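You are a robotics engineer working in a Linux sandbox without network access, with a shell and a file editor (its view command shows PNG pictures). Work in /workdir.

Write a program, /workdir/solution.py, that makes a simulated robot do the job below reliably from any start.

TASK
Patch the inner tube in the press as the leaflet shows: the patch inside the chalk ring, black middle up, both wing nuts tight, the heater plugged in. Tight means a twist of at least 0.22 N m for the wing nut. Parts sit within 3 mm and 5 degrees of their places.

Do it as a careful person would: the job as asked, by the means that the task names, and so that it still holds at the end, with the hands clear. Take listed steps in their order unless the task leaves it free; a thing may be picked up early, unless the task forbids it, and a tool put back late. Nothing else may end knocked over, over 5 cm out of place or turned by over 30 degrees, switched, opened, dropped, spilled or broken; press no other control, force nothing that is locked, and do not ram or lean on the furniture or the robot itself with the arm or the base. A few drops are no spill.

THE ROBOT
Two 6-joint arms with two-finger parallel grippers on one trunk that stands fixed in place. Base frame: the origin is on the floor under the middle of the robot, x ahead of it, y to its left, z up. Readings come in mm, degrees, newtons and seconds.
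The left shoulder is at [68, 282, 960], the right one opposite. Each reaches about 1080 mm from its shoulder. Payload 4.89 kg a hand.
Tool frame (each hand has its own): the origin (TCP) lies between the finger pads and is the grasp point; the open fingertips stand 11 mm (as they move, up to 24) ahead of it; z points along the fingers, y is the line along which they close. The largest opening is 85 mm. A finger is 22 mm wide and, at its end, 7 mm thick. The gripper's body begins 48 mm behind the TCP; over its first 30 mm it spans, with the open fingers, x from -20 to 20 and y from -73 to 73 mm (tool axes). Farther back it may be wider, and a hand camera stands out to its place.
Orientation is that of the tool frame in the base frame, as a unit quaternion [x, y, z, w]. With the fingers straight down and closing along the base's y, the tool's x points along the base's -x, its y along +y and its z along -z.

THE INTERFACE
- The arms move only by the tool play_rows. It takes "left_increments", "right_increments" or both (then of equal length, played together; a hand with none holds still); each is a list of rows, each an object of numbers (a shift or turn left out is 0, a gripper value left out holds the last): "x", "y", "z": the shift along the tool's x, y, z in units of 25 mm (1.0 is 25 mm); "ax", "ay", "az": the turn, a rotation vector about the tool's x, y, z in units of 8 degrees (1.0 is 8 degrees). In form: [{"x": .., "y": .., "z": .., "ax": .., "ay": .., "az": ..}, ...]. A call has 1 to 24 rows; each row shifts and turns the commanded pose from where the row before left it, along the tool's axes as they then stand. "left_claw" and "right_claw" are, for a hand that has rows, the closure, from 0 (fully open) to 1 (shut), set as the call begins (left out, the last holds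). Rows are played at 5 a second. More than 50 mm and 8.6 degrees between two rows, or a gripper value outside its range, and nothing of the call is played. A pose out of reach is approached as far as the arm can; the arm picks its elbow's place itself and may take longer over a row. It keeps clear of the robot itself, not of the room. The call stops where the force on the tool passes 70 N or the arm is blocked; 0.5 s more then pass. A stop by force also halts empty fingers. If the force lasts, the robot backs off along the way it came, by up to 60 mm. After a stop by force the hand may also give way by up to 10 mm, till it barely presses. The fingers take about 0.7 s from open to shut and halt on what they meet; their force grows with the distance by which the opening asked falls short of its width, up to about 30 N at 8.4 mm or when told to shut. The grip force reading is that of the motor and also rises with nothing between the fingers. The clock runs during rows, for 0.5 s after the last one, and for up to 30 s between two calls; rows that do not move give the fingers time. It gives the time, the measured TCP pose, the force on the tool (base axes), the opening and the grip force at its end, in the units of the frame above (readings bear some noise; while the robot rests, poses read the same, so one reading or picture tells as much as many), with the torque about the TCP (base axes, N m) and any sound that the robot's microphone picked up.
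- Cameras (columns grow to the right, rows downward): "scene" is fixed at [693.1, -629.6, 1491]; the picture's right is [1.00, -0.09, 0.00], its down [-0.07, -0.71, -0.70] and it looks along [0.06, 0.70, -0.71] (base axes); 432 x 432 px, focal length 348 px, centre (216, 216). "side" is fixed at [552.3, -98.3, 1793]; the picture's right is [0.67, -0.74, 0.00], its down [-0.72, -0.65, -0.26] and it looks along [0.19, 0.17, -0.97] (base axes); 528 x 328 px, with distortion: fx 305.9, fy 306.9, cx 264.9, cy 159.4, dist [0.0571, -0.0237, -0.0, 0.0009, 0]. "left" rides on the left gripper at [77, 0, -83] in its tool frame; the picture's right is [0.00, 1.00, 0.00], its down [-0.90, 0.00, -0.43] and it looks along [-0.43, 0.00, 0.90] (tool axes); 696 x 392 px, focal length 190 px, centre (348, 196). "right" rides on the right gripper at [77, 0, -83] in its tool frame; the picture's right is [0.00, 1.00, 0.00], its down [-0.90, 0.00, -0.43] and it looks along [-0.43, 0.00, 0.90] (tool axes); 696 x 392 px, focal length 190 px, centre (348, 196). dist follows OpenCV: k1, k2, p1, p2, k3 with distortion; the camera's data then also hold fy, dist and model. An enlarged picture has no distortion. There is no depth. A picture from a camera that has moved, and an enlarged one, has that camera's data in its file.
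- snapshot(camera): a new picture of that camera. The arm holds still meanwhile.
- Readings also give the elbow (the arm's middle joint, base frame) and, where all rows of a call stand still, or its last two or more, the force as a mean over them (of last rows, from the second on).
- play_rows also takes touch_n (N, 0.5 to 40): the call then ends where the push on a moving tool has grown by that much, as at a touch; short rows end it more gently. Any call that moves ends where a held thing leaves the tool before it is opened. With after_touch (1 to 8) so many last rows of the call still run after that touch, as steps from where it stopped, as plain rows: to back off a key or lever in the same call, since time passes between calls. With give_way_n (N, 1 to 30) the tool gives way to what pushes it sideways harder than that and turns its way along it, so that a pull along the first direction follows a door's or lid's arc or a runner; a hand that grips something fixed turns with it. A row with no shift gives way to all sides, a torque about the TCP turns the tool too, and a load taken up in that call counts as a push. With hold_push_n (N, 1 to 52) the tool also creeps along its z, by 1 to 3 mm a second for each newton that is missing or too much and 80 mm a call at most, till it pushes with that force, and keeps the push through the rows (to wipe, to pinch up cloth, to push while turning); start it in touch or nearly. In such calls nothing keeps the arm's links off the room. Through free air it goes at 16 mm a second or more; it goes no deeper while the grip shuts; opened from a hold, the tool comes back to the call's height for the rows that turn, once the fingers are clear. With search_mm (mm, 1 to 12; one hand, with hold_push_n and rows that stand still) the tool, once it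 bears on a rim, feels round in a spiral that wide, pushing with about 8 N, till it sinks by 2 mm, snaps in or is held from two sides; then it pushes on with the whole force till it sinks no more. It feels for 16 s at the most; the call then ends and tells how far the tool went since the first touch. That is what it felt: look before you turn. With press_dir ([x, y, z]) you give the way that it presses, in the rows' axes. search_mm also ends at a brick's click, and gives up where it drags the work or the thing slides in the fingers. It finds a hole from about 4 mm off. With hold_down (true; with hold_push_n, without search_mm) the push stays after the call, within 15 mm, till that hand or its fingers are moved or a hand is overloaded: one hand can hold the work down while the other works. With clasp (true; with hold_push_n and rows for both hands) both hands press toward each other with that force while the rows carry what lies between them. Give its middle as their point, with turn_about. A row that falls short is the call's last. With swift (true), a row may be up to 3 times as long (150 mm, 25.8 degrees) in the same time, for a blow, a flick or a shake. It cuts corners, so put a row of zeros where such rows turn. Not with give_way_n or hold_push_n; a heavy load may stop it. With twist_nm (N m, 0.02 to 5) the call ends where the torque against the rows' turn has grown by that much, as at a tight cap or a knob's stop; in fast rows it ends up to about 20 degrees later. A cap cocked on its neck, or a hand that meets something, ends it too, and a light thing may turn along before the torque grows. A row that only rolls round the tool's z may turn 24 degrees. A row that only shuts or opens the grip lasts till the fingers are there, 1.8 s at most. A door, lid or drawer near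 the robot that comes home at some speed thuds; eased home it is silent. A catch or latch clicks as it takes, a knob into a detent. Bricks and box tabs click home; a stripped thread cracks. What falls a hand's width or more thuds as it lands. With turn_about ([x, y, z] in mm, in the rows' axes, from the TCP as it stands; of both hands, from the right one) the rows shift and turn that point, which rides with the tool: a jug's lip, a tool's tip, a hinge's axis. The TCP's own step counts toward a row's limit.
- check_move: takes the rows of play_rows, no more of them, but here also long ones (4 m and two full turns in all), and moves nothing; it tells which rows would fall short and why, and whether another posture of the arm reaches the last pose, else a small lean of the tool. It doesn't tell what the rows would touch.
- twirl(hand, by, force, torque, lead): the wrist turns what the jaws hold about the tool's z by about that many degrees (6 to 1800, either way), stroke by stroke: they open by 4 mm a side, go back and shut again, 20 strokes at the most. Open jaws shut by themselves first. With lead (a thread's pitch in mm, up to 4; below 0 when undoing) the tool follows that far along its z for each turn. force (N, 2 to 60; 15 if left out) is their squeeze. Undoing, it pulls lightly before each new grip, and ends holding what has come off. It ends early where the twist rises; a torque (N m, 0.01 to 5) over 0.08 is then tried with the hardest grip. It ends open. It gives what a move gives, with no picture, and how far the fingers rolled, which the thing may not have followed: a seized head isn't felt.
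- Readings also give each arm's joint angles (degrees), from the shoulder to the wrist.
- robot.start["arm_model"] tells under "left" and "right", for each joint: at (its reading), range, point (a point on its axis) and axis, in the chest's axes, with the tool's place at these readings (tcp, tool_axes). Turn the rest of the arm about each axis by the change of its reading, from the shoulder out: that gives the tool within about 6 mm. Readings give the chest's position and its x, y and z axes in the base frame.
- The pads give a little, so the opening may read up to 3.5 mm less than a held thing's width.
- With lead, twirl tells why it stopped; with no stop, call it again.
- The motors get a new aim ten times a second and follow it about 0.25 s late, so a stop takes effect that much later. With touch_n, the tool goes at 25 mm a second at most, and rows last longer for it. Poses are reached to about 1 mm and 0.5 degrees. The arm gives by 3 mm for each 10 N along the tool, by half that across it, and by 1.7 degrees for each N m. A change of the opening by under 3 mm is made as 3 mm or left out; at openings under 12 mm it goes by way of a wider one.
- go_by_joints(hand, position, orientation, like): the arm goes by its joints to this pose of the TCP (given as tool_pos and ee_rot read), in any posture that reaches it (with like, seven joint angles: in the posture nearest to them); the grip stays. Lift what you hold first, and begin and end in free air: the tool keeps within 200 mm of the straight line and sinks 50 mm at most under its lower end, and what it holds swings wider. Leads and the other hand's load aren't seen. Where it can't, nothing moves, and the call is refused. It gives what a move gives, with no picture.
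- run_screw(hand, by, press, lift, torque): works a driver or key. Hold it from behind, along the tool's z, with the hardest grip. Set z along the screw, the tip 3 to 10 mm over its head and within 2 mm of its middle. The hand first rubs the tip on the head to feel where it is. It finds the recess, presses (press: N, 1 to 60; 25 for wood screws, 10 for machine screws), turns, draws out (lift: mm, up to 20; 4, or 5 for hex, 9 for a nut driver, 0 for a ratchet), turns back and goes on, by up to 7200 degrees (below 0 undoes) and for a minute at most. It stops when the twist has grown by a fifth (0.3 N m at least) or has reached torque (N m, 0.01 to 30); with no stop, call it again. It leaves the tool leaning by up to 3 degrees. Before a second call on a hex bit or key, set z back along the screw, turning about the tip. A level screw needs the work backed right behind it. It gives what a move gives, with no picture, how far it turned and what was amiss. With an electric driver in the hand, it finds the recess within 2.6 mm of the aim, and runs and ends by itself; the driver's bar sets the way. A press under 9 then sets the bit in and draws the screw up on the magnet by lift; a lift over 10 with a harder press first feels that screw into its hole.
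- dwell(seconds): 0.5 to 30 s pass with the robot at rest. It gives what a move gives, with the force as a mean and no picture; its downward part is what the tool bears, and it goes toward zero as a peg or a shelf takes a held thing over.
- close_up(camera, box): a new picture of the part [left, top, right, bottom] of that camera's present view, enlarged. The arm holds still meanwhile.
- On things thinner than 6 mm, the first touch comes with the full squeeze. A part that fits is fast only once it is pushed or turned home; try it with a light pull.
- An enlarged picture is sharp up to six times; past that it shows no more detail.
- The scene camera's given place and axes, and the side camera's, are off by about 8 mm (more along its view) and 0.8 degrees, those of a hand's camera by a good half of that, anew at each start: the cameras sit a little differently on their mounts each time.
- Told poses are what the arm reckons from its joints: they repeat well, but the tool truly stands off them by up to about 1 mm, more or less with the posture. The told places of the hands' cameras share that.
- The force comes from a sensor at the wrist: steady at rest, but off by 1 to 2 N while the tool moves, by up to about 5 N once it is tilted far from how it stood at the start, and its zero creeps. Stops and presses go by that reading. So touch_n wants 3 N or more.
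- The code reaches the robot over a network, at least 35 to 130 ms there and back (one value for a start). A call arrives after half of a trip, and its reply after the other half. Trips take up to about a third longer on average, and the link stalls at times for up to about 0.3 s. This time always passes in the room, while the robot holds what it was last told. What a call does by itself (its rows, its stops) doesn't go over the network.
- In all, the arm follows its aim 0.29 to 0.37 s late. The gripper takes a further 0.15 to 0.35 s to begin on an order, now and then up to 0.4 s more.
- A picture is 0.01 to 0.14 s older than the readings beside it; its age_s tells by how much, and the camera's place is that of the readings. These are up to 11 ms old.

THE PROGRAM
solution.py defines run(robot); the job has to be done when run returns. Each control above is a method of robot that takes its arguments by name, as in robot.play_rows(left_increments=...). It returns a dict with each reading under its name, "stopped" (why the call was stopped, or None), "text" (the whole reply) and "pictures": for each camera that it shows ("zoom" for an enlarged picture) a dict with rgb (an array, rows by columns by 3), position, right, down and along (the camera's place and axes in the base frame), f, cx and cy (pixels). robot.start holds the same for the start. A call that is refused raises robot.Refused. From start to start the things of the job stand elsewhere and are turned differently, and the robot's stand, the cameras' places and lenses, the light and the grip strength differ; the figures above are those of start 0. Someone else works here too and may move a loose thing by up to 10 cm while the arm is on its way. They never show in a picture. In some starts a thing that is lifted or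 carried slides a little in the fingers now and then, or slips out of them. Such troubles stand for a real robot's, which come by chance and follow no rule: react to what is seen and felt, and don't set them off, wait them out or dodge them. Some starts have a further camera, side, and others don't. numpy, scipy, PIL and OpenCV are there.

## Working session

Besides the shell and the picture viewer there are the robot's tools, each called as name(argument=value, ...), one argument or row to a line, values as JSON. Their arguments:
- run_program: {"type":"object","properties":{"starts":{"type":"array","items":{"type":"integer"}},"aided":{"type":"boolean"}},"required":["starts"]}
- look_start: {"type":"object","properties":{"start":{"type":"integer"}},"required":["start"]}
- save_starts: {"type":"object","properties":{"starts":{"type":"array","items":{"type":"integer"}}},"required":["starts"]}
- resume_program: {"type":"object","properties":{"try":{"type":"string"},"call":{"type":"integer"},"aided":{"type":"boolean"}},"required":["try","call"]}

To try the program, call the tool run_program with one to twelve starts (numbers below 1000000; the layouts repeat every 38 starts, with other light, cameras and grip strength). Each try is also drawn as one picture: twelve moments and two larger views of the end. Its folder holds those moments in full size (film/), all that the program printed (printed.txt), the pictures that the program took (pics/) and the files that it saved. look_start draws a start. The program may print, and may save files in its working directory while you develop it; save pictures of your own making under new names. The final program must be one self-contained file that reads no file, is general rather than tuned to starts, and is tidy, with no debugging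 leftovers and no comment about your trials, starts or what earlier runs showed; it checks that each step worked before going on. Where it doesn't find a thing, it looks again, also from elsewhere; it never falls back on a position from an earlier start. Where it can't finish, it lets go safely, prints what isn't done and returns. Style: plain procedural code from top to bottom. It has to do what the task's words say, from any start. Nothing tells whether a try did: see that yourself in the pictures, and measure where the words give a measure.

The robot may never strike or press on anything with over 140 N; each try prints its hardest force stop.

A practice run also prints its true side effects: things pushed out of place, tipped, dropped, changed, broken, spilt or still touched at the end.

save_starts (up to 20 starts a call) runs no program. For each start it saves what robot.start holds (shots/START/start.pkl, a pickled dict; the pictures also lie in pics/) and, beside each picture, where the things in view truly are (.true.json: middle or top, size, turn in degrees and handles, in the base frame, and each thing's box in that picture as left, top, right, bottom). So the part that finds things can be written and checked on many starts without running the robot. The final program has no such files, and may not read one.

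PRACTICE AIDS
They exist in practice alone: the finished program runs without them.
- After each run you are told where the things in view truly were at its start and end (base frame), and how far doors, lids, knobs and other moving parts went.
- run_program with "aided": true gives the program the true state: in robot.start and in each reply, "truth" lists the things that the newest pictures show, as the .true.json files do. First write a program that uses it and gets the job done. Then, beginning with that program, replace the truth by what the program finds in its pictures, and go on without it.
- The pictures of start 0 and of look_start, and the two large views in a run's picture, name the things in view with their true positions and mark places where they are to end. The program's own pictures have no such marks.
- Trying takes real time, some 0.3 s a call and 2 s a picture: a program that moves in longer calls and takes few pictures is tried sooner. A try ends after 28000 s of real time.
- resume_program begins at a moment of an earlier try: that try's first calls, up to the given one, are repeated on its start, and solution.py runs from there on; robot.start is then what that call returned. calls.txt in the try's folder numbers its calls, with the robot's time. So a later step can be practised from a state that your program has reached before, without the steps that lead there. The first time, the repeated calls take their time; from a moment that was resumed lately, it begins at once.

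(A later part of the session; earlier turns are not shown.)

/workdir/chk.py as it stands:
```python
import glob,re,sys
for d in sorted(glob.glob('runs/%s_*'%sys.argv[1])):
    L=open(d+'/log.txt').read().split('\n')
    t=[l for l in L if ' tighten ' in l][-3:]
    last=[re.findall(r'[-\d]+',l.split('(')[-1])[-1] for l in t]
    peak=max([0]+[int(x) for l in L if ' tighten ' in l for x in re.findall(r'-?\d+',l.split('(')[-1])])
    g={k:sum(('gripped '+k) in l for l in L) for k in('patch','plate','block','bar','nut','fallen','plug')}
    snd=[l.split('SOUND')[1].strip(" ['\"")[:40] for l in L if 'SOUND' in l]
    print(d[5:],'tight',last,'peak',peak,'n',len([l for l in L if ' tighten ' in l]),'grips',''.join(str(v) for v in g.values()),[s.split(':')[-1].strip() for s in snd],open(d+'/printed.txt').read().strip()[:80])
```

```bash
cd /workdir && cat p4_fetch.py
```

```text
# ---------------------------------------------------------------- finding and taking a part

# width between the fingers, opening asked to hold it, height of the fingertips over its underside
GRIPS = {"patch": (40.0, 37.0, -1.0), "plate": (54.0, 46.0, 1.5), "block": (54.0, 0.0, 6.0),
         "bar": (38.0, 0.0, 2.0), "fallen bar": (10.0, 0.0, 22.0), "nut": (17.0, 0.0, 3.0),
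         "fallen nut": (38.0, 0.0, 1.5), "plug": (18.0, 0.0, 1.5)}
SEATS = {"patch": 0.0, "plate": 3.0, "block": 11.0, "bar": 37.0}
BAR_TOP = 47.0
SOCKET_TOP = 55.0
REST_HEIGHT = 20.0
TABLE = np.array([[-216.0, -398.0], [240.0, 470.0]])
HIDING_PLACES = ((15.0, 190.0), (15.0, -190.0), (100.0, 270.0), (100.0, -270.0))
# the turns of the hand from the part's own yaw, and the pitches, with which it can be gripped
TURNS = {"patch": range(0, 360, 15), "plate": range(0, 360, 15),
         "block": (0, 180), "bar": (0, 180), "fallen bar": (0, 180),
         "nut": (*range(-45, 46, 15), *range(135, 226, 15)), "fallen nut": (170, 180, 190),
         "plug": range(156, 205, 8)}
PITCHES = {"plug": (-55, -45), "fallen nut": (0, -15, 15)}
DRAGGING = {"nut": 5.5, "fallen nut": 5.5, "plug": 15.0}  # cost of first dragging a part clear of the press
WING_PLAY = 33.0  # degrees that a nut can turn between the pads till its wings meet them
ON_TABLE = vec(10, 10, 0.01, 0.01, 0.01, 15)


def press_boxes():
    """What stands on the press by now, as boxes (middle x, half x, half y, top) from the ring's middle."""
    boxes = [(0, 36, 90, 3)] + [(end * STUD_SPAN, 5, 5, STUD_TOP) for end in (-1, 1)]
    if "block" in state["done"]:
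        boxes += [(0, 30, 27, 37), (0, 68, 19, BAR_TOP), (0, 11, 11, SOCKET_TOP)]
    return boxes + [(nut["end"] * STUD_SPAN, 20, 20, 76) for nut in state["nuts"]]


def table_in(hand, view):
    """The picture with the press and the tube marked as hiding the table."""
    press = [box_corners((middle - half_x, middle + half_x), (-half_y, half_y), (-20, top))
             for middle, half_x, half_y, top in press_boxes()]
    wall_points = TUBE_RADIUS * ring_points(1.0, 16)
    hoops = [vec(*np.where(spoke[:2] > 0, TUBE_CORE[1], TUBE_CORE[0]), TUBE_RADIUS - RING_HEIGHT)
             + spoke * (TUBE_BEND + wall_points[:, :1]) + UP * wall_points[:, 1:2]
             for spoke in ring_points(1.0, 60, 3, 363)]
    tube = [np.r_[hoops[k - 1], hoops[k]] for k in range(len(hoops))]
    return hiding(view, [on_press(hand) + corners @ press_frame(hand).T for corners in press + tube])


def sightings(kind, hand, view, middle, half, grain, most):
    """The part in any of the ways it may lie within the table's bounds, as (score, shape, place, yaw)."""
    ways = [(shape, 0.0) for shape in OUTLINES if shape.endswith(kind)] + [(kind, REST_HEIGHT)] * (kind == "patch")
    found = []
    for shape, level in ways:
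        low, high = (np.clip(middle[:2] + s * half, *(state["ring"][:2] + TABLE)) for s in (-1, 1))
        area = vec(*(low + high) / 2, table_height(hand) + level), np.maximum((high - low) / 2, 20)
        found += [(score, shape, place, yaw) for score, place, yaw in candidates(shape, view, *area, grain, most)]
    return found


def likely_places(kind, wanted):
    """Where the survey pictures show something like the part; likely ones in reach of the wanted hand come first."""
    def rank(sighting):
        return -sighting[0] - 0.15 * (spare_reach(wanted, sighting[2] + UP * 70, FINGERS_DOWN) > 12)

    found, places, grain = [], [], 2.5 if kind in ("block", "bar") else 1.5
    for hand, view in zip(HANDS, state["survey"]):
        found += sightings(kind, hand, table_in(hand, view), state["ring"], 500, grain, 4)
    for _, _, place, _ in sorted(found, key=rank):
        if all(np.linalg.norm((place - old)[:2]) > 25 for old in places + state["emptied"].get(kind, [])):
            places.append(place)
            note("likely", kind, place)
    return places[:3]


def finger_reach(opening):
    """How far the fingertips stand ahead of the TCP."""
    return float(np.interp(opening, (0, 18, 40, 55, 85), (23.8, 24.1, 22.3, 20.0, 10.8)))


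def grasp_pose(kind, place, yaw, pitch):
    """The tool's pose to take a part that lies at place, tipped by pitch about the line along which it closes."""
    span, _, height = GRIPS[kind]
    axes = attitude(yaw, pitch * heading(yaw)[:2])
    along = -7.0 if kind == "fallen nut" else pitch / 9.0
    tips = place + UP * (height + 11.0 * abs(np.sin(np.radians(pitch)))) + heading(yaw) * along
    return tips - axes[:, 2] * finger_reach(span), axes


def pitch_needed(hand, kind):
    """How far this hand has to be tipped in order to bring the part over its goal on the press."""
    over_studs = on_press(hand, state["goal"][0], 0.0, STUD_TOP + 8)
    return next((p for p in range(30) if spare_reach(hand, *grasp_pose(kind, over_studs, 0.0, p)) > 3), 30)


def hand_for(kind, place, wanted):
    """The hand that reaches the part and then the press with the least tipping; wanted wins a tie."""
    def cost(hand):
        short = 12.0 - spare_reach(hand, vec(*place[:2], place[2] + 70), FINGERS_DOWN)
        return 5 * max(short, 0.0) + pitch_needed(hand, kind) + 0.5 * (hand != wanted)

    return wanted if kind == "plug" else min(HANDS, key=cost)


def pin_yaw(view, place, yaw):
    """Of the plug's two ends, the one without the yellow cord."""
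    yellow = paint("plug", view["rgb"]) * ramp(view["rgb"][..., 1] - view["rgb"][..., 2], 0.1, 0.3)
    amounts = [sample(yellow, project(view, place + UP * 6 + np.array(
        [ring_points(r, 12, end - 25, end + 25) for r in range(28, 48, 2)]))).mean() for end in (yaw, yaw + 180)]
    return yaw + 180 * (amounts[0] > amounts[1])


def inspect(hand, kind, near):
    """Look closely around a place, from both sides if it is by the tube.

    Returns how sure the best find is, the shape that the part shows, its place, its yaw and the picture.
    """
    park(other(hand))
    (off, outward), found = off_tube(hand, near), []
    for facing in (0.0, 0.9 * bearing(outward)) if abs(off) < 30 else (0.0,):
        travel(hand, *drawn_in(hand, vec(*near[:2], table_height(hand) + 170), attitude(facing)), opening=85.0, rest=2)
        view = table_in(hand, look(hand, near + ring_points(135.0, 8)))
        for score, shape, place, yaw in sightings(kind, hand, view, near, 160, 1.5 if kind in SEATS else 1.0, 3):
            for across in (0, 90) if kind == "plug" else (0,):
                quality, fitted, axes = fit(shape, view, place, turn(UP * (yaw + across)), ON_TABLE)
                found.append(((score + quality) / 2, shape, fitted, bearing(axes[:, 0]), view))
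    note("inspect", hand, [f[:4] for f in sorted(found, key=lambda f: -f[0])[:2]])
    sure, shape, place, yaw, view = max(found, key=lambda f: f[0] - np.linalg.norm((f[2] - near)[:2]) / 2000)
    return sure, shape, place, pin_yaw(view, place, yaw) if kind == "plug" else yaw, view


def find(kind, wanted, near):
    """Where the part lies: (hand, shape, place, yaw, picture). Looks near first, then all over the table."""
    least = 0.39 if kind == "plate" else 0.47
    for offset in (None,) + SURVEY_OFFSETS:
        if offset is not None:
            survey(offset)
        under_tube = [on_press(wanted, x, y, -RING_HEIGHT) for x, y in HIDING_PLACES if offset == SURVEY_OFFSETS[0]]
        for guess in near + likely_places(kind, wanted) + under_tube:
            for _ in range(2):
                hand = hand_for(kind, guess, wanted)
                sure, shape, place, yaw, view = inspect(hand, kind, guess)
                state["emptied"].setdefault(kind, []).append(place if sure > least else guess)
                if sure < least:
                    break
                if hand == hand_for(kind, place, wanted) and np.linalg.norm((place - guess)[:2]) < 120:
                    return hand, shape, place, yaw, view
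                guess = place
        near = []
    raise Trouble(f"the {kind} was not found")


def clearance(hand, at, axes, opening):
    """The room between the hand and the press, and between the gripper's body and the tube."""
    profile = [(opening / 2 + y, z) for y, z in ((0, 22), (8, 22), (12, 0), (20, -12))]
    profile += [(45, -20), (55, -25), (62, -35)]
    fingers = np.concatenate([box_corners((-11, 0, 11), (-y, y), (z,)) for y, z in profile]) @ axes.T + at
    body = np.r_[box_corners(range(-20, 21, 10), np.linspace(-73, 73, 19), (-48, -70)),
                 box_corners(range(-38, 106, 11), range(-33, 34, 11), (-78,))] @ axes.T + at
    points = (np.r_[fingers, body] - on_press(hand)) @ press_frame(hand)
    outside = [np.maximum(np.abs(points - (middle, 0, -100)) - (half_x, half_y, top + 100), 0)
               for middle, half_x, half_y, top in press_boxes()]
    over_tube = np.maximum(body[:, 2] - table_height(hand) - TUBE_RADIUS, 0)
    to_tube = np.hypot(off_tube(hand, body)[0], over_tube).min() - TUBE_RADIUS
    return min(np.linalg.norm(outside, axis=-1).min(), to_tube)


def tube_overlap(hand, place, points):
    """By how much points come too near the tube, or reach past it, as seen from a part at place."""
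    off = off_tube(hand, points)[0] * np.sign(off_tube(hand, place)[0])
    return max(TUBE_RADIUS + 10.0 - off.min(), 0.0)


def finger_corners(at, axes, opening):
    return at + box_corners((-11, 11), (-opening / 2 - 12, 0, opening / 2 + 12), (11,)) @ axes.T


def clutter(view):
    """How much each pixel differs from the bare table: coloured or bright things stand in the fingers' way."""
    high, low = view["rgb"].max(2), view["rgb"].min(2)
    odd = np.maximum(ramp((high - low) / (high + 0.15), 0.12, 0.22), ramp(low, 1.5, 1.8))
    return (odd * (1 - view["hidden"])).astype(np.float32)


def grasp_cost(hand, place, at, axes, opening):
    """How cramped or strained the hand is at a grasp of the part at place; infinite where it would hit something."""
    room, roll = clearance(hand, at, axes, opening), abs(wrist_roll(hand, at, axes))
    reach = min(spare_reach(hand, at + UP * rise, axes) for rise in (0, 50))
    if room < 1.5:
        return np.inf
    return (max(12 - room, 0) ** 2 / 5 + tube_overlap(hand, place, finger_corners(at, axes, opening)) / 4
            + 2 * max(3 - reach, 0) + roll / 300 + 50 * (roll > 170))


def best_grasp(hand, kind, place, yaw, view):
    """The grasp with the most room for the hand: (turn from the part's yaw, pitch, opening, shift along the part).

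    For a small part beside the press, turns that only serve to drag it away are weighed as well.
    """
    outline, frame = OUTLINES[kind], turn(UP * yaw)
    busy = clutter(hiding(view, [place + silhouette(outline, (view["place"] - place) @ frame)[0] @ frame.T]))
    on_table = place[2] < table_height(hand) + REST_HEIGHT / 2
    cornered = kind in DRAGGING and over_base(hand, place + ring_points(70.0)) > 0
    turns = {*TURNS[kind], *range(0, 360, 15)} if cornered else TURNS[kind]
    usual_pitches = PITCHES.get(kind, (pitch_needed(hand, kind), -15, 15, -28, 28))
    options = []
    for extra, along, room in product(turns, (0, -58, 58) if kind.endswith("bar") else (0,), (14, 7)):
        between = outline[:, :2] @ turn(UP * extra)[:2, :2]
        span = max(2 * np.abs(between[np.abs(between[:, 0]) < 14, 1]).max(), GRIPS[kind][0])
        point, opening = place + heading(yaw) * along, span + room
        beside, across = np.linspace(span / 2 + 2, opening / 2 + 10, 6), np.linspace(-13, 13, 9)
        prints, sweep = (point + box_corners(across, ys, (4,)) @ turn(UP * (yaw + extra)).T
                         for ys in (np.r_[-beside, beside], np.linspace(-1, 1, 21) * (opening / 2 + 9)))
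        blocked = 30 * sample(busy, project(view, prints[None])).mean() + 3 * over_base(hand, sweep)
        missed = sum(np.linalg.norm(old - point) < 8 and abs(wrap(old_yaw - yaw - extra, 180)) < 7
                     for old, old_yaw in state["missed"])
        askew = (wrap(extra, 180) / 30) ** 2 * (kind not in ("patch", "plate"))
        cost, pitches = (askew, usual_pitches) if extra in TURNS[kind] else (DRAGGING[kind], (0, -15, 15))
        cost += blocked * on_table + 5 / room + 4 * missed + abs(along) / 20
        for pitch in pitches:
            cramped = grasp_cost(hand, place, *grasp_pose(kind, point, yaw + extra, pitch), opening)
            options.append((cost + cramped + abs(pitch - pitches[0]) / 7, extra, pitch, opening, along))
    note("grasp", kind, sorted(options)[:3])
    if min(options)[0] == np.inf:
        raise Trouble(f"the {kind} lies where the hand has no room")
    return min(options)[1:]


def holds(hand, kind):
    span, asked, _ = GRIPS[kind]
    return max(span - 4.5, asked + 1.2) < width(hand) < span + 2.5


def empty(hand, kind):
    return not holds(hand, kind) and width(hand) < GRIPS[kind][1] + 3


def reach_down(hand, kind, at, axes, aside):
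    """Lower the open fingers to a grasp, by way of aside where the tube is in their way; False if they are held up."""
    beside_tube = np.linalg.norm(aside) > 0.5
    if beside_tube:
        move(hand, at + aside + UP * (OUTLINES[kind][:, 5].max() + 3 - GRIPS[kind][2]), axes, step=4.0, touch_n=4.0)
        shift(hand, (at - tool(hand)[0]) * [1, 1, 0], step=2.0, rest=1, touch_n=12.0)
        shift(hand, (at - tool(hand)[0]) * UP, step=2.0, rest=1, touch_n=12.0)
    elif move(hand, at, axes, step=4.0, touch_n=4.0) and tool(hand)[0][2] > at[2] + 0.7:
        shift(hand, UP * 2, rest=1)
        move(hand, at, axes, step=2.0, touch_n=5.0)
    note("reached", tool(hand)[0] - at, aside, reading(hand, "wrist_force"))
    return tool(hand)[0][2] < at[2] + 3


def take(hand, kind, place, yaw, extra, pitch, opening, along=0, on_table=True):
    """Look again from close by, grip the part and slide it clear of the tube: its pose in the tool frame, or None."""
    outline = OUTLINES[kind]
    at, axes = grasp_pose(kind, place, yaw + extra, pitch)
    hover = 80.0 if kind == "fallen bar" else max(table_height(hand) + 50.0 - place[2], 25.0)
    travel(hand, *drawn_in(hand, at + UP * hover, axes), opening=opening, rest=2)
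    view = look(hand, place + ring_points(np.abs(outline[:, :2]).max() + 18, 8))
    quality, fitted, frame = fit(kind, table_in(hand, view) if on_table else view, place, turn(UP * yaw), ON_TABLE)
    note("hover", kind, quality, fitted, fitted - place, wrap(bearing(frame[:, 0]) - yaw))
    if quality < 0.22 or np.linalg.norm(fitted - place) > 6:
        return None
    if kind not in ("patch", "plate"):
        yaw = bearing(frame[:, 0])
    off_middle = heading(yaw) * along
    at, axes = grasp_pose(kind, fitted + off_middle, yaw + extra, pitch)
    off, outward = off_tube(hand, fitted)
    away = np.sign(off) * outward
    aside = away * tube_overlap(hand, fitted, finger_corners(at, axes, opening)) * on_table
    settle(hand, *drawn_in(hand, at + aside + UP * hover, axes))
    gripped = reach_down(hand, kind, at, axes, aside) and grip(hand, GRIPS[kind][1]) and holds(hand, kind)
    note("gripped", kind, width(hand), reading(hand, "gripper_force"), tool(hand)[0] - at, reading(hand, "wrist_force"))
    if not gripped:
        state["missed"].append((fitted + off_middle, yaw + extra))
        grip(hand, opening)
        shift(hand, UP * hover + aside)
        return None
    at, axes = tool(hand)
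    askew = np.clip(wrap(extra, 180), -WING_PLAY, WING_PLAY) if kind == "nut" else 180 * (kind not in SEATS)
    if on_table:
        points = np.r_[fitted + outline[:, :2] @ frame[:, :2].T, finger_corners(at - off_middle, axes, opening)]
        way = unit(away + off_middle / 60.0)
        slide = way * next((d for d in range(0, 100, 3) if tube_overlap(hand, fitted, points + way * d) < 3), 100)
        if slide.any() and shift(hand, slide + UP * 0.5, step=5.0, touch_n=25.0):
            note("stalled", slide, tool(hand)[0] - at, width(hand), reading(hand, "wrist_force"))
            grip(hand, opening + 7)
            shift(hand, UP * hover)
            return None
        state["taken from"] = fitted + slide, turn(UP * (yaw + extra - askew))
    return axes.T @ (fitted - at) * [1, 0, 1], axes.T @ turn(UP * (yaw + extra - askew))


def drag(hand, kind, place, yaw, pitch, opening, legs):
    """Grip a part where it lies, slide it over the table leg by leg, and let go; returns where it is left."""
    at, axes = grasp_pose(kind, place, yaw, pitch)
    travel(hand, *drawn_in(hand, at + UP * 60, axes), opening=opening, rest=2)
    if reach_down(hand, kind, at, axes, np.zeros(3)) and grip(hand, GRIPS[kind][1]) > GRIPS[kind][1] + 3:
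        for leg in legs:
            shift(hand, leg, step=3.0, touch_n=25.0)
            place = place + leg
            note("dragged", tool(hand)[0] - at, width(hand), reading(hand, "wrist_force"))
    else:
        state["missed"].append((place, yaw))
    grip(hand, opening + 5)
    shift(hand, UP * 60, step=6.0)
    return place


def drag_out(hand, place):
    """Straddle the plate under the tube, slide it along to where the tube yields, and out from under it."""
    outward = off_tube(hand, place)[1]
    yaw = min(bearing(outward) + vec(-90, 90), key=lambda y: abs(wrist_roll(hand, place, attitude(y))))
    side = np.sign(place[1] - on_press(hand)[1])
    corner = on_press(hand, TUBE_CORE[0, 0], side * TUBE_CORE[1, 1], -RING_HEIGHT)
    outward = heading(side * min(abs(bearing(outward)), 150.0))
    legs = (corner + outward * TUBE_BEND - place) * [1, 1, 0], outward * 40.0
    return drag(hand, "plate", place, yaw, 0.0, 80.0, legs)


def tool_for(held, place, frame):
    """The tool's pose that puts the held part at place with the axes frame."""
    axes = frame @ held[1].T
    return place - axes @ held[0], axes


def carry(hand, place, axes):
    """Bring the held part low over the table to the press, then in between the studs or else over them.

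    Returns why the arm stopped early, or None.
    """
    here, now = tool(hand)
    lifted, away = here + UP * 55, (here - state["ring"]) * [1, 1, 0]
    stops = [drawn_in(hand, lifted, now)]
    gate = place + vec(-25.0, np.copysign(80.0, away[1]), 0.0)
    if place[2] < on_press(hand, z=STUD_TOP)[2] and spare_reach(hand, gate, axes) > 1.5:
        if abs(away[1]) < 80:
            stops.append(drawn_in(hand, vec(lifted[0], gate[1], lifted[2]), now))
        return follow(hand, stops + [(gate, axes), (place, axes)], step=25.0)
    if np.linalg.norm(away) > 190:
        stops.append(drawn_in(hand, lifted - away + unit(away) * 170, now))
    return follow(hand, stops, step=25.0) or travel(hand, place, axes, step=25.0)


def below(hand):
    return vec(*tool(hand)[0][:2], table_height(hand))


def held_pose(hand, kind, held):
    """The part's pose in the tool frame as the hand's camera shows it; it may have slid or tipped."""
    at, axes = tool(hand)
    place, frame = at + axes @ held[0], axes @ held[1]
    view = look(hand, place + np.c_[OUTLINES[kind][:, :2] * 1.4, OUTLINES[kind][:, 5]] @ frame.T)
    pads, best = at + axes[:, 2] * (finger_reach(width(hand)) - 3), (0.3, place, frame)
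    for pitch in (0, -12, 12, -25, 25):
        tipped = turn(axes[:, 1] * pitch)
        found = fit(kind, view, pads + tipped @ (place - pads), tipped @ frame,
                    vec(6, 1, 1.5, 1, 10, 10 if kind == "nut" else 1.5))
        best = found if found[0] > best[0] + 0.05 else best
    note("held", kind, best[0], width(hand), frame.T @ (best[1] - place), Rot.from_matrix(frame.T @ best[2]).as_rotvec(degrees=True))
    return axes.T @ (best[1] - at), axes.T @ best[2]


def free_spot(hand, wanted):
    """A bare place on the table before the press that both these hands reach, with room on this hand's side."""
    def cost(spot):
        room = spot + np.array([[(x, SIDE[hand] * y, 0) for x in range(-55, 56, 5)] for y in range(-50, 150, 5)])
        return (sum(sample(clutter(view), project(view, room)).mean() for view in state["survey"])
                + sum(max(30 - spare_reach(h, spot + UP * 70, FINGERS_DOWN), 0) for h in (hand, wanted))
                + np.linalg.norm(spot - state["ring"]) / 20000)

    return min((on_press(hand, -155, y, -RING_HEIGHT) for y in range(-300, 301, 20)), key=cost)


def set_down(hand, place, axes):
    """Bring the tool over a pose on the table, lower it till it touches, and let go."""
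    if not travel(hand, *drawn_in(hand, place + UP * 45, axes), step=25.0):
        move(hand, place - UP * 8, axes, step=4.0, touch_n=4.0)
    grip(hand, width(hand) + 16)
    shift(hand, UP * 45)


def put_back(hand, held):
    set_down(hand, *tool_for(held, *state["taken from"]))
    return state["taken from"][0]


def swing_over(hand, held):
    """Swing the held part up by most of a quarter turn and let it settle on a free spot; this rights a fallen nut."""
    spot, toward = free_spot(hand, hand), -90.0 * SIDE[hand]
    axes = attitude(toward + 180, 62.0 * heading(toward)[:2])
    set_down(hand, spot + UP * 13 - axes @ held[0], axes)
    return spot


def tip_over(hand):
    """Let go of the bar that stands on its edge, and push it over with a finger, away from the tube."""
    (off, outward), across = off_tube(hand, below(hand)), tool(hand)[1][:, 1]
    grip(hand, 50.0)
    shift(hand, across * np.copysign(45.0, off * across @ outward), step=5.0, touch_n=10.0)
    shift(hand, UP * 45)
    return below(hand)


def fetch(kind, wanted, goal, near, frame=np.eye(3)):
    """Find the part, take it and bring it to a goal given from the ring's middle.

    A part that could only be taken awkwardly, or by the wrong hand, is first moved to a better place.
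    Returns the hand, and the part's pose in the tool frame or None if it slips out on the way.
    """
    state["goal"] = goal
    for _ in range(30):
        hand, shape, place, yaw, view = find(kind, wanted, near)
        if kind == "plate" and abs(off_tube(hand, place)[0]) < 16:
            near = [drag_out(hand, place)]
            continue
        extra, pitch, opening, along = best_grasp(hand, shape, place, yaw, view)
        if extra not in TURNS[shape]:
            away = unit((place - on_press(hand)) * [1, 1, 0])
            near = [drag(hand, shape, place, yaw + extra, pitch, opening, [away * 45 + UP * 1.5])]
            continue
        held = take(hand, shape, place, yaw, extra, pitch, opening, along)
        if held is None:
            near = [place]
        elif along:
            grip(hand, opening + 7)
            shift(hand, UP * 50)
            near = [state["taken from"][0]]
        elif shape == "fallen nut":
            near = [swing_over(hand, held)]
        elif shape == "fallen bar":
            near = [tip_over(hand)]
        elif hand != wanted and kind == "nut" or kind != "plug" and not pitch_needed(hand, kind) <= pitch <= 15:
            near = [free_spot(hand, other(hand))]
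            set_down(hand, *tool_for(held, near[0], state["taken from"][1]))
        else:
            stopped = carry(hand, *tool_for(held, on_press(hand, *goal), press_frame(hand) @ frame))
            if empty(hand, kind):
                return hand, None
            if holds(hand, kind) and not stopped:
                return hand, held
            near = [put_back(hand, held)]
    raise Trouble(f"the {kind} could not be picked up")
```

```bash
cd /workdir && cat p5_job.py
```

```text
# ---------------------------------------------------------------- the stack

NUDGES = [np.zeros(3)] + list(ring_points(1.3, 4)) + list(ring_points(2.4, 6, 30, 390))
# height over its seat below which a part is on the studs, and below which it counts as seated
LOWERING = {"patch": (0.0, 2.5), "plate": (0.0, 10.0), "block": (38.0, 2.5), "bar": (20.5, 2.5), "nut": (2.8, 1.2)}


def sink(hand, place, axes, entry):
    """Lower the tool to place; below the height entry, yield sideways to what rubs. Returns the height left."""
    play(hand, [row()] * 2)
    free = reading(hand, "wrist_force")
    move(hand, place - UP * 4, axes, step=2.5, touch_n=4.0)
    for _ in range(8):
        gap = tool(hand)[0][2] - place[2]
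        if not 1.0 < gap < entry:
            break
        shift(hand, vec(*np.clip((reading(hand, "wrist_force") - free)[:2] / 8, -0.7, 0.7), -1.2), rest=2)
        note("yield", gap, reading(hand, "wrist_force") - free)
        if reading(hand, "wrist_force")[2] - free[2] > 7:
            break
        shift(hand, UP * -(gap + 1), step=2.0, touch_n=4.0)
    return tool(hand)[0][2] - place[2]


def lower(hand, kind, held, seat, clear):
    """Lower the held part from clear above its seat, feeling round if it catches; else put it back on the table."""
    entry, tolerance = LOWERING[kind]
    for nudge in NUDGES:
        if kind != "plate":
            held = held_pose(hand, kind, held)
        place, axes = tool_for(held, seat + nudge, press_frame(hand))
        level = axes
        if spare_reach(hand, place + UP * clear, axes) < 1:
            axes = leaning_out(hand, place + UP * clear, yaw_and_lean(axes)[0])
            place, axes = tool_for(held, seat + nudge, axes @ held[1])
        if not holds(hand, kind) or axes[:, 2] @ level[:, 2] < np.cos(np.radians(5)) or axes[2, 2] > -0.85:
            break
        settle(hand, place + UP * clear, axes)
        note_truth(kind, seat + nudge + UP * clear)
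        gap = sink(hand, place, axes, entry)
        corner = place[2] + axes[2, 2] * finger_reach(width(hand)) - 11 * abs(axes[2, 0])
        note("lowered", kind, tool(hand)[0] - place, seat[2] - corner, reading(hand, "wrist_force"))
        if holds(hand, kind) and gap < tolerance + max(seat[2] - corner, 0):
            return True
        shift(hand, UP * (clear - gap), rest=1)
    if not empty(hand, kind):
        put_back(hand, held)
    return False


def lying_on_press(hand, kind, seat):
    """Let go, and see where the part lies at its seat's level on the press: (place, yaw), or None."""
    size, straight = np.abs(OUTLINES[kind][:, :2]).max(), state["press"][hand][1]
    at, axes = grasp_pose(kind, seat, straight, pitch_needed(hand, kind))
    grip(hand, GRIPS[kind][0] + 14)
    shift(hand, UP * 35, rest=2)
    if np.linalg.norm((tool(hand)[0] - at)[:2]) > 20:
        travel(hand, *drawn_in(hand, at + UP * 60, axes), opening=85.0, rest=2)
    view = look(hand, seat + ring_points(size + 45, 8))
    starts = [(seat, straight)] + [found[1:] for found in candidates(kind, view, seat, size + 45, 1.0, 1)]
    fits = [fit(kind, view, place, turn(UP * yaw), ON_TABLE) for place, yaw in starts]
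    quality, place, frame = fits[0] if fits[0][0] > fits[1][0] - 0.1 else fits[1]
    note("placed", kind, [f[0] for f in fits], place - seat)
    note_stack()
    return (place, wrap(bearing(frame[:, 0]), 180)) if quality > 0.45 else None


def black_middle_up(hand, place):
    view = look(hand, place + ring_points(40.0, 8))
    return sample(paint("patch", view["rgb"]), project(view, (place + UP * 3 + ring_points(7.0))[None])).mean() < 0.3


def turn_over(hand, held):
    """Tip the held patch in the fingers against the near stud, then swing it over onto the table."""
    at, axes = grasp_pose("patch", on_press(hand, 18.0 - STUD_SPAN, 0.0, STUD_TOP + 6), state["press"][hand][1], 0.0)
    here, now = tool(hand)
    follow(hand, [drawn_in(hand, here + UP * 55, now), (at, axes)], step=15.0)
    settle(hand, at, axes)
    shift(hand, UP * -23, step=3.0, touch_n=10.0)
    note_where("patch")
    return swing_over(hand, held)


def stack(kind):
    """Put the patch, the plate, the block or the bar on its seat in the press, and set it right if it lies off."""
    on_studs = kind in ("block", "bar")
    clear = LOWERING[kind][0] + 6.5 if on_studs else 16.0
    opening, near, lying, upside_down = GRIPS[kind][0] + 14, [], None, False
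    for attempt in range(10):
        if lying is None:
            hand, held = fetch(kind, "right", UP * (SEATS[kind] + clear), near)
        else:
            held = take(hand, kind, *lying, 0, pitch_needed(hand, kind), opening, on_table=False)
            shift(hand, UP * clear, rest=1)
            if held is not None and upside_down:
                near, lying = [turn_over(hand, held)], None
                continue
        seat = on_press(hand, z=SEATS[kind])
        if held is not None:
            lower(hand, kind, held, seat, clear)
        near, lying = [below(hand)], lying_on_press(hand, kind, seat)
        if lying is not None:
            upside_down = kind == "patch" and not black_middle_up(hand, lying[0])
            tolerance = 2.5 if on_studs else min(1.5 + 0.25 * attempt, 2.2)
            if np.linalg.norm(lying[0] - seat) < tolerance and not upside_down:
                return
    raise Trouble(f"the {kind} does not sit in its place")


# ---------------------------------------------------------------- the wing nuts

THREAD_PITCH = 1.25
NUT_START = STUD_TOP - 3.6
LOOSE_TURN = 2100.0  # degrees that bring a nut from the start of its thread to just above the bar
BEARING = 0.09
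TIGHT = 0.3
AROUND_WINGS = 50.0


def roll(hand, degrees, opening, sink=0.0, rest=0, **options):
    """Set the fingers, then roll the wrist clockwise as seen from above."""
    count = int(max(1, np.ceil(abs(degrees) / 23)))
    rows = [row()] + [row((0, 0, sink / count), (0, 0, degrees / count))] * count + [row()] * rest
    return play(hand, rows, opening, **options)["stopped"]


def nut_pose(nut, yaw):
    hand = nut["hand"]
    hub = on_press(hand, nut["end"] * STUD_SPAN, 0.0, nut["height"] + 6.5)
    ahead = finger_reach(GRIPS["nut"][0]) + GRIPS["nut"][2] - 6.5
    axes = leaning_out(hand, hub + UP * ahead, yaw)
    return hub - axes[:, 2] * ahead, axes


def stroke_start(nut):
    """The tool's pose with the pads beside the wings and half a turn of the wrist in hand."""
    plane = arm_plane(nut["hand"], *nut_pose(nut, 0.0))[0]
    return nut_pose(nut, plane + np.clip(90 + wrap(nut["wings"] - plane - 90, 180), 10, 170))


def wind_back(nut):
    hand = nut["hand"]
    place, axes = stroke_start(nut)
    if np.linalg.norm(tool(hand)[0] - place) > 10:
        park(other(hand))
        travel(hand, *drawn_in(hand, place + UP * 25, axes), opening=AROUND_WINGS)
        move(hand, place, axes, step=4.0, touch_n=5.0)
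    else:
        roll(hand, wrist_roll(hand, *tool(hand)) - wrist_roll(hand, place, axes), AROUND_WINGS)
    if np.linalg.norm(tool(hand)[0] - place) > 0.7:
        settle(hand, place, axes)


def count_turn(nut, degrees):
    nut["wings"] = yaw_and_lean(tool(nut["hand"])[1])[0]
    nut["turned"] += degrees
    nut["height"] = max(NUT_START - THREAD_PITCH * nut["turned"] / 360, BAR_TOP + 0.5)
    if not holds(nut["hand"], "nut"):
        raise Trouble("a wing nut came off its stud")


def stroke(nut, degrees=180.0):
    """Turn the nut by its hub, half a turn at the most; True if the twist rose on the way."""
    hand = nut["hand"]
    wind_back(nut)
    before = wrist_roll(hand, *tool(hand))
    stopped = roll(hand, degrees, 0.0, THREAD_PITCH * degrees / 360, twist_nm=0.15)
    note("stroke", nut["end"], nut["turned"], width(hand), reading(hand, "wrist_force"), reading(hand, "wrist_torque"), bool(stopped))
    count_turn(nut, before - wrist_roll(hand, *tool(hand)))
    return bool(stopped)


def leave(nut):
    hand = nut["hand"]
    grip(hand, AROUND_WINGS)
    move(hand, *drawn_in(hand, tool(hand)[0] + UP * 30, tool(hand)[1]))


def start_nut(end):
    """Put a wing nut on the near (-1) or far (1) stud and turn it till its thread holds against a light pull."""
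    stud, near = vec(end * STUD_SPAN, 0.0, NUT_START), []
    wanted = max(HANDS, key=lambda h: min(spare_reach(h, on_press(h, *stud) + UP * 27, FINGERS_DOWN), -3))
    for _ in range(5):
        hand, held = fetch("nut", wanted, stud + UP * 8, near)
        seat = on_press(hand, *stud)
        if held is not None and lower(hand, "nut", held, seat, 8.0):
            lying = seat, state["press"][hand][1]
            break
        near, lying = [below(hand)], lying_on_press(hand, "nut", seat)
        if lying is not None and np.linalg.norm(lying[0] - seat) < 3:
            break
    else:
        raise Trouble("a wing nut does not go onto its stud")
    nut = dict(hand=hand, end=end, height=NUT_START, wings=lying[1], turned=0.0)
    state["nuts"].append(nut)
    for _ in range(8):
        stroke(nut)
        before = tool(hand)[0][2]
        shift(hand, UP * 3, step=1.0, rest=2)
        rise = tool(hand)[0][2] - before
        note("pull", rise, reading(hand, "wrist_force"))
        shift(hand, UP * -3, step=1.0, rest=1)
        if rise < 1.7:
            return nut
        nut.update(height=NUT_START, turned=0.0)
    raise Trouble("a wing nut does not take its thread")


def run_down(nut):
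    """Turn the nut down till it is just above the bar, or bears on it."""
    stops = 0
    while nut["turned"] < LOOSE_TURN - 10 and stops < 3:
        stops = stops + 1 if stroke(nut, min(LOOSE_TURN - nut["turned"], 180.0)) else 0


def tighten(nut, degrees):
    """Turn the nut in small steps by so many degrees, and on while it bears; True if the wrist measures it tight."""
    hand = nut["hand"]
    wind_back(nut)
    play(hand, [row()] * 3)
    slack, twist, turned = reading(hand, "wrist_torque")[2], 0.0, 0.0
    grip(hand, 0.0)
    while twist < TIGHT and turned < 160 and (turned < degrees or twist > BEARING):
        step = 5.0 if twist < BEARING else 3.0 if twist < 0.2 else 1.5
        play(hand, [row(rotvec=(0, 0, step))] + [row()] * 2)
        if reading(hand, "wrist_torque")[2] - slack > TIGHT:
            note_trace("!%d" % round((reading(hand, "wrist_torque")[2] - slack) * 100))
            play(hand, [row()] * 4)
        twist, turned = reading(hand, "wrist_torque")[2] - slack, turned + step
        note_trace(round(twist * 100))
    note("tighten", nut["end"], nut["turned"], turned, slack, width(hand), reading(hand, "wrist_force"), state.pop("trace"))
    count_turn(nut, turned)
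    nut["wings"] += WING_PLAY / 2 * (twist > 0.2)
    return twist >= TIGHT


def fasten():
    """Bring both nuts down, then tighten them by turns, so that the stack stays level."""
    for end in (1, -1):
        nut = start_nut(end)
        run_down(nut)
        leave(nut)
        note_stack()
    mate, tight = state["nuts"][0], 0
    for _ in range(40):
        tight = tight + 1 if tighten(nut, max(mate["turned"] + 20 - nut["turned"], 15)) else 0
        leave(nut)
        if tight == 3:
            note_stack()
            return
        nut, mate = mate, nut
    raise Trouble("the wing nuts do not get tight")


# ---------------------------------------------------------------- the plug

PIN_TIP = vec(26.0, 0.0, 9.0)
PIN_DEPTH = 12.0
PIN_DOWN = np.array([[0.0, 0.0, -1.0], [0.0, -1.0, 0.0], [-1.0, 0.0, 0.0]]).T


def pin_tip(hand, held):
    place, axes = tool(hand)
    return place + axes @ (held[0] + held[1] @ PIN_TIP)


def watch_from_side(hand, point):
    """Put the hand's camera level with a point over the press, looking across the studs' line."""
    axes = attitude(0.0, (0.0, -35.0 * SIDE[hand]))
    eye = point + vec(-10.0, 190.0 * SIDE[hand], 20.0)
    travel(hand, *drawn_in(hand, eye - axes @ state["camera"][hand]["place"], axes), opening=0.0, rest=2)


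def plug_from_side(hand, place, frame):
    """The plug's pose as the other hand's camera shows it beside the finger; it may have tipped a long way."""
    (at, axes), offset = tool(hand), on_press(hand) - on_press(other(hand))
    middle = place + frame[:, 2] * 9 - offset
    view = look(other(hand), middle + box_corners((-25, 25), (0,), (-35, 25)))
    if holds(hand, "plug"):
        view = hiding(view, [at - offset + box_corners((-13, 13), (-9, 9), (-40, 26.5)) @ axes.T])
    quarter = turn((90.0 * SIDE[hand] * np.sign(frame[1, 1]), 0.0, 0.0))
    found = []
    for pitch in (0, -15, 15, -30, 30):
        side = frame @ turn((0, pitch, 0)) @ quarter
        found.append(fit("plug", view, middle - side[:, 2] * 9, side, vec(6, 6, 0.3, 0.3, 0.3, 12)))
    quality, origin, side = max(found, key=lambda f: f[0])
    fitted = side @ quarter.T
    note("side", [f[0] for f in found], origin + side[:, 2] * 9 - middle, Rot.from_matrix(frame.T @ fitted).as_rotvec(degrees=True))
    return quality, origin + side[:, 2] * 9 + offset - fitted[:, 2] * 9, fitted


def aim_pin(hand, held, point):
    """Hold the pin upright 4 mm over a point; returns the plug's pose in the tool frame."""
    for _ in range(3):
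        at, axes = tool(hand)
        quality, place, frame = plug_from_side(hand, at + axes @ held[0], axes @ held[1])
        if quality > 0.42:
            slid = axes.T @ (place - at) - held[0]
            held = held[0] + slid * [1, 0, 1], axes.T @ frame
        at, axes = tool_for(held, point + UP * 4 - PIN_DOWN @ PIN_TIP, PIN_DOWN)
        swing = Rot.from_matrix(axes.T @ tool(hand)[1]).magnitude()
        settle(hand, at + UP * 6 * (swing > 0.06), axes)
        if swing < 0.06:
            break
    note_truth("plug", point + UP * 4)
    return held


def push_home(hand, held, rim, free):
    """Push the pin down, yielding sideways, till it snaps home or goes no further; True if it is in the hole."""
    for _ in range(50):
        force, depth = reading(hand, "wrist_force") - free, rim - pin_tip(hand, held)[2]
        state["snapped"] = "snap" in state["readings"]["text"]
        note("push", depth, force)
        if state["snapped"] or force[2] > (9 if depth < 2.0 else 50) or depth > PIN_DEPTH + 4:
            break
        shift(hand, vec(*np.clip(force[:2] / 8, -0.7, 0.7), -1.2), rest=2)
    shift(hand, UP * max(force[2], 0.0) / 2.5, step=3.0, rest=2)
    note("relaxed", rim - pin_tip(hand, held)[2], reading(hand, "wrist_force") - free)
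    return depth > 2.0


def insert(hand, held):
    """Find the socket's top and then its hole by touch, and push the plug in; True if it went in."""
    socket, rim = on_press(hand, z=SOCKET_TOP), None
    for aside in [(0, 7.5), (0, 0), (-2.5, 0), (2.5, 0), (0, -2), (0, 2), (-5, 0), (5, 0)]:
        held = aim_pin(hand, held, socket + vec(*aside, 0))
        if not holds(hand, "plug"):
            return False
        play(hand, [row()] * 3)
        free = reading(hand, "wrist_force")
        shift(hand, UP * -9, step=1.0, rest=2, touch_n=3.0)
        note("touched", aside, pin_tip(hand, held) - socket)
        if rim is None:
            rim = float(np.clip(pin_tip(hand, held)[2], socket[2] - 2, socket[2] + 2))
        elif push_home(hand, held, rim, free):
            return True
        shift(hand, UP * 6, rest=1)
    return False


def seat_plug(hand, held):
    """Let go of the plug in its socket and see that it is home; if it stands proud, grip it anew and push again."""
    home = on_press(hand, z=SOCKET_TOP - PIN_DEPTH) - PIN_DOWN @ PIN_TIP
    for _ in range(4):
        grip(hand, 45.0)
        shift(hand, tool(hand)[1][:, 2] * -70, rest=2)
        quality, place, _ = plug_from_side(hand, home + UP * 3 * (not state["snapped"]), PIN_DOWN)
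        note_stack()
        if quality < 0.35:
            return state["snapped"]
        if place[2] < home[2] + (3.0 if state["snapped"] else 1.5):
            return True
        move(hand, *tool_for(held, vec(*home[:2], place[2]), PIN_DOWN), step=8.0, rest=3)
        free = reading(hand, "wrist_force")
        grip(hand, 0.0)
        push_home(hand, held, on_press(hand, z=SOCKET_TOP)[2], free)
    return False


def plug_in():
    for _ in range(5):
        hand, held = fetch("plug", "right", UP * (SOCKET_TOP + 12) - PIN_DOWN @ PIN_TIP, [], PIN_DOWN)
        if held is not None:
            watch_from_side(other(hand), on_press(hand, z=SOCKET_TOP + 25))
            if insert(hand, held) and seat_plug(hand, held):
                return
        if holds(hand, "plug"):
            put_back(hand, held)
        survey()
    raise Trouble("the plug does not go home")


# ---------------------------------------------------------------- the job

def let_go():
    """Set down whatever a hand still holds, and take both hands away."""
    for hand in HANDS:
        if reading(hand, "gripper_force") > 2 and width(hand) > 3:
            shift(hand, UP * (table_height(hand) - tool(hand)[0][2]), step=8.0, touch_n=4.0)
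            grip(hand, width(hand) + 16)
        park(hand)


def run(robot):
    begin(robot)
    steps = ("patch", "plate", "block", "bar", "wing nuts", "plug")
    try:
        find_press()
        for step in steps:
            note("STEP", step)
            if step in SEATS:
                stack(step)
            elif step == "plug":
                plug_in()
            else:
                fasten()
            state["done"].append(step)
    except Exception as trouble:
        note_crash()
        print(f"Stopped because {trouble}. Not done:", ", ".join(steps[len(state["done"]):]))
    let_go()
```

```bash
cd /workdir && python3 chk.py 063; grep -h "BLACK UP" runs/062_*/printed.txt | tr '\n' ' '
```

```text
063_start112 tight ['34', '31', '33'] peak 48 n 7 grips 1111201 ['snap'] 
063_start113 tight ['30', '30', '30'] peak 46 n 7 grips 1111201 ['snap'] 
063_start114 tight ['31', '32', '30'] peak 45 n 6 grips 1111201 ['snap'] 
063_start115 tight ['31', '30', '41'] peak 45 n 6 grips 1211201 ['snap'] 
063_start116 tight ['30', '32', '30'] peak 42 n 7 grips 1111201 ['snap'] 
063_start117 tight ['30', '30', '32'] peak 45 n 7 grips 1211201 ['snap'] 
063_start118 tight ['30', '31', '31'] peak 50 n 6 grips 2111201 ['snap'] 
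063_start119 tight ['32', '33', '30'] peak 47 n 7 grips 1111201 ['snap'] 
063_start120 tight ['30', '31', '30'] peak 45 n 7 grips 1111201 ['snap'] 
063_start121 tight ['32', '30', '30'] peak 45 n 6 grips 1111201 ['snap'] 
063_start122 tight ['31', '31', '32'] peak 43 n 6 grips 1111201 ['snap'] 
063_start123 tight ['31', '35', '30'] peak 49 n 7 grips 1111201 ['snap'] 
```

View /workdir/runs/063_start119/film.png

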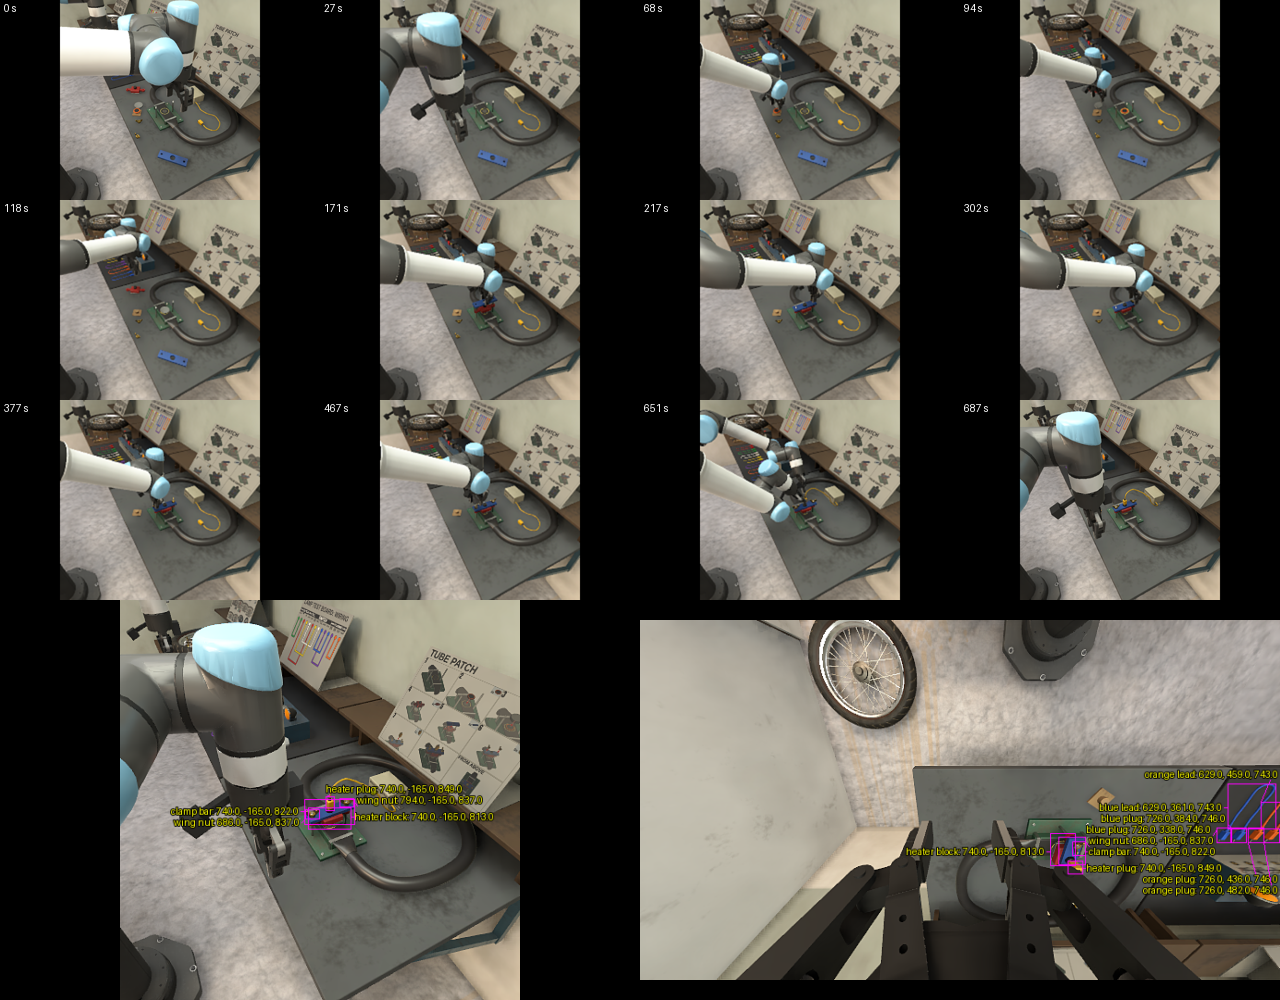

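```bash
cd /workdir && for d in runs/063_* runs/058_* runs/051_* runs/050_*; do echo -n "$(basename $d) "; grep -h "placed plate" $d/printed.txt | cut -c1-140 | tr '\n' '|'; echo; done; grep -il "black" runs/062_*/printed.txt; grep -ih "black" runs/062_start3/printed.txt | head
```

```text
063_start112 
063_start113 
063_start114 
063_start115 
063_start116 
063_start117 
063_start118 
063_start119 
063_start120 
063_start121 
063_start122 
063_start123 
058_start100 
058_start101 
058_start102 
058_start103 
058_start104 
058_start105 
058_start106 
058_start107 
058_start108 
058_start109 
058_start110 
058_start111 
051_start88 
051_start89 
051_start90 
051_start91 
051_start92 
051_start93 
051_start94 
051_start95 
051_start96 
051_start97 
051_start98 
051_start99 
050_start76 
050_start77 
050_start78 
050_start79 
050_start80 
050_start81 
050_start82 
050_start83 
050_start84 
050_start85 
050_start86 
050_start87 
```

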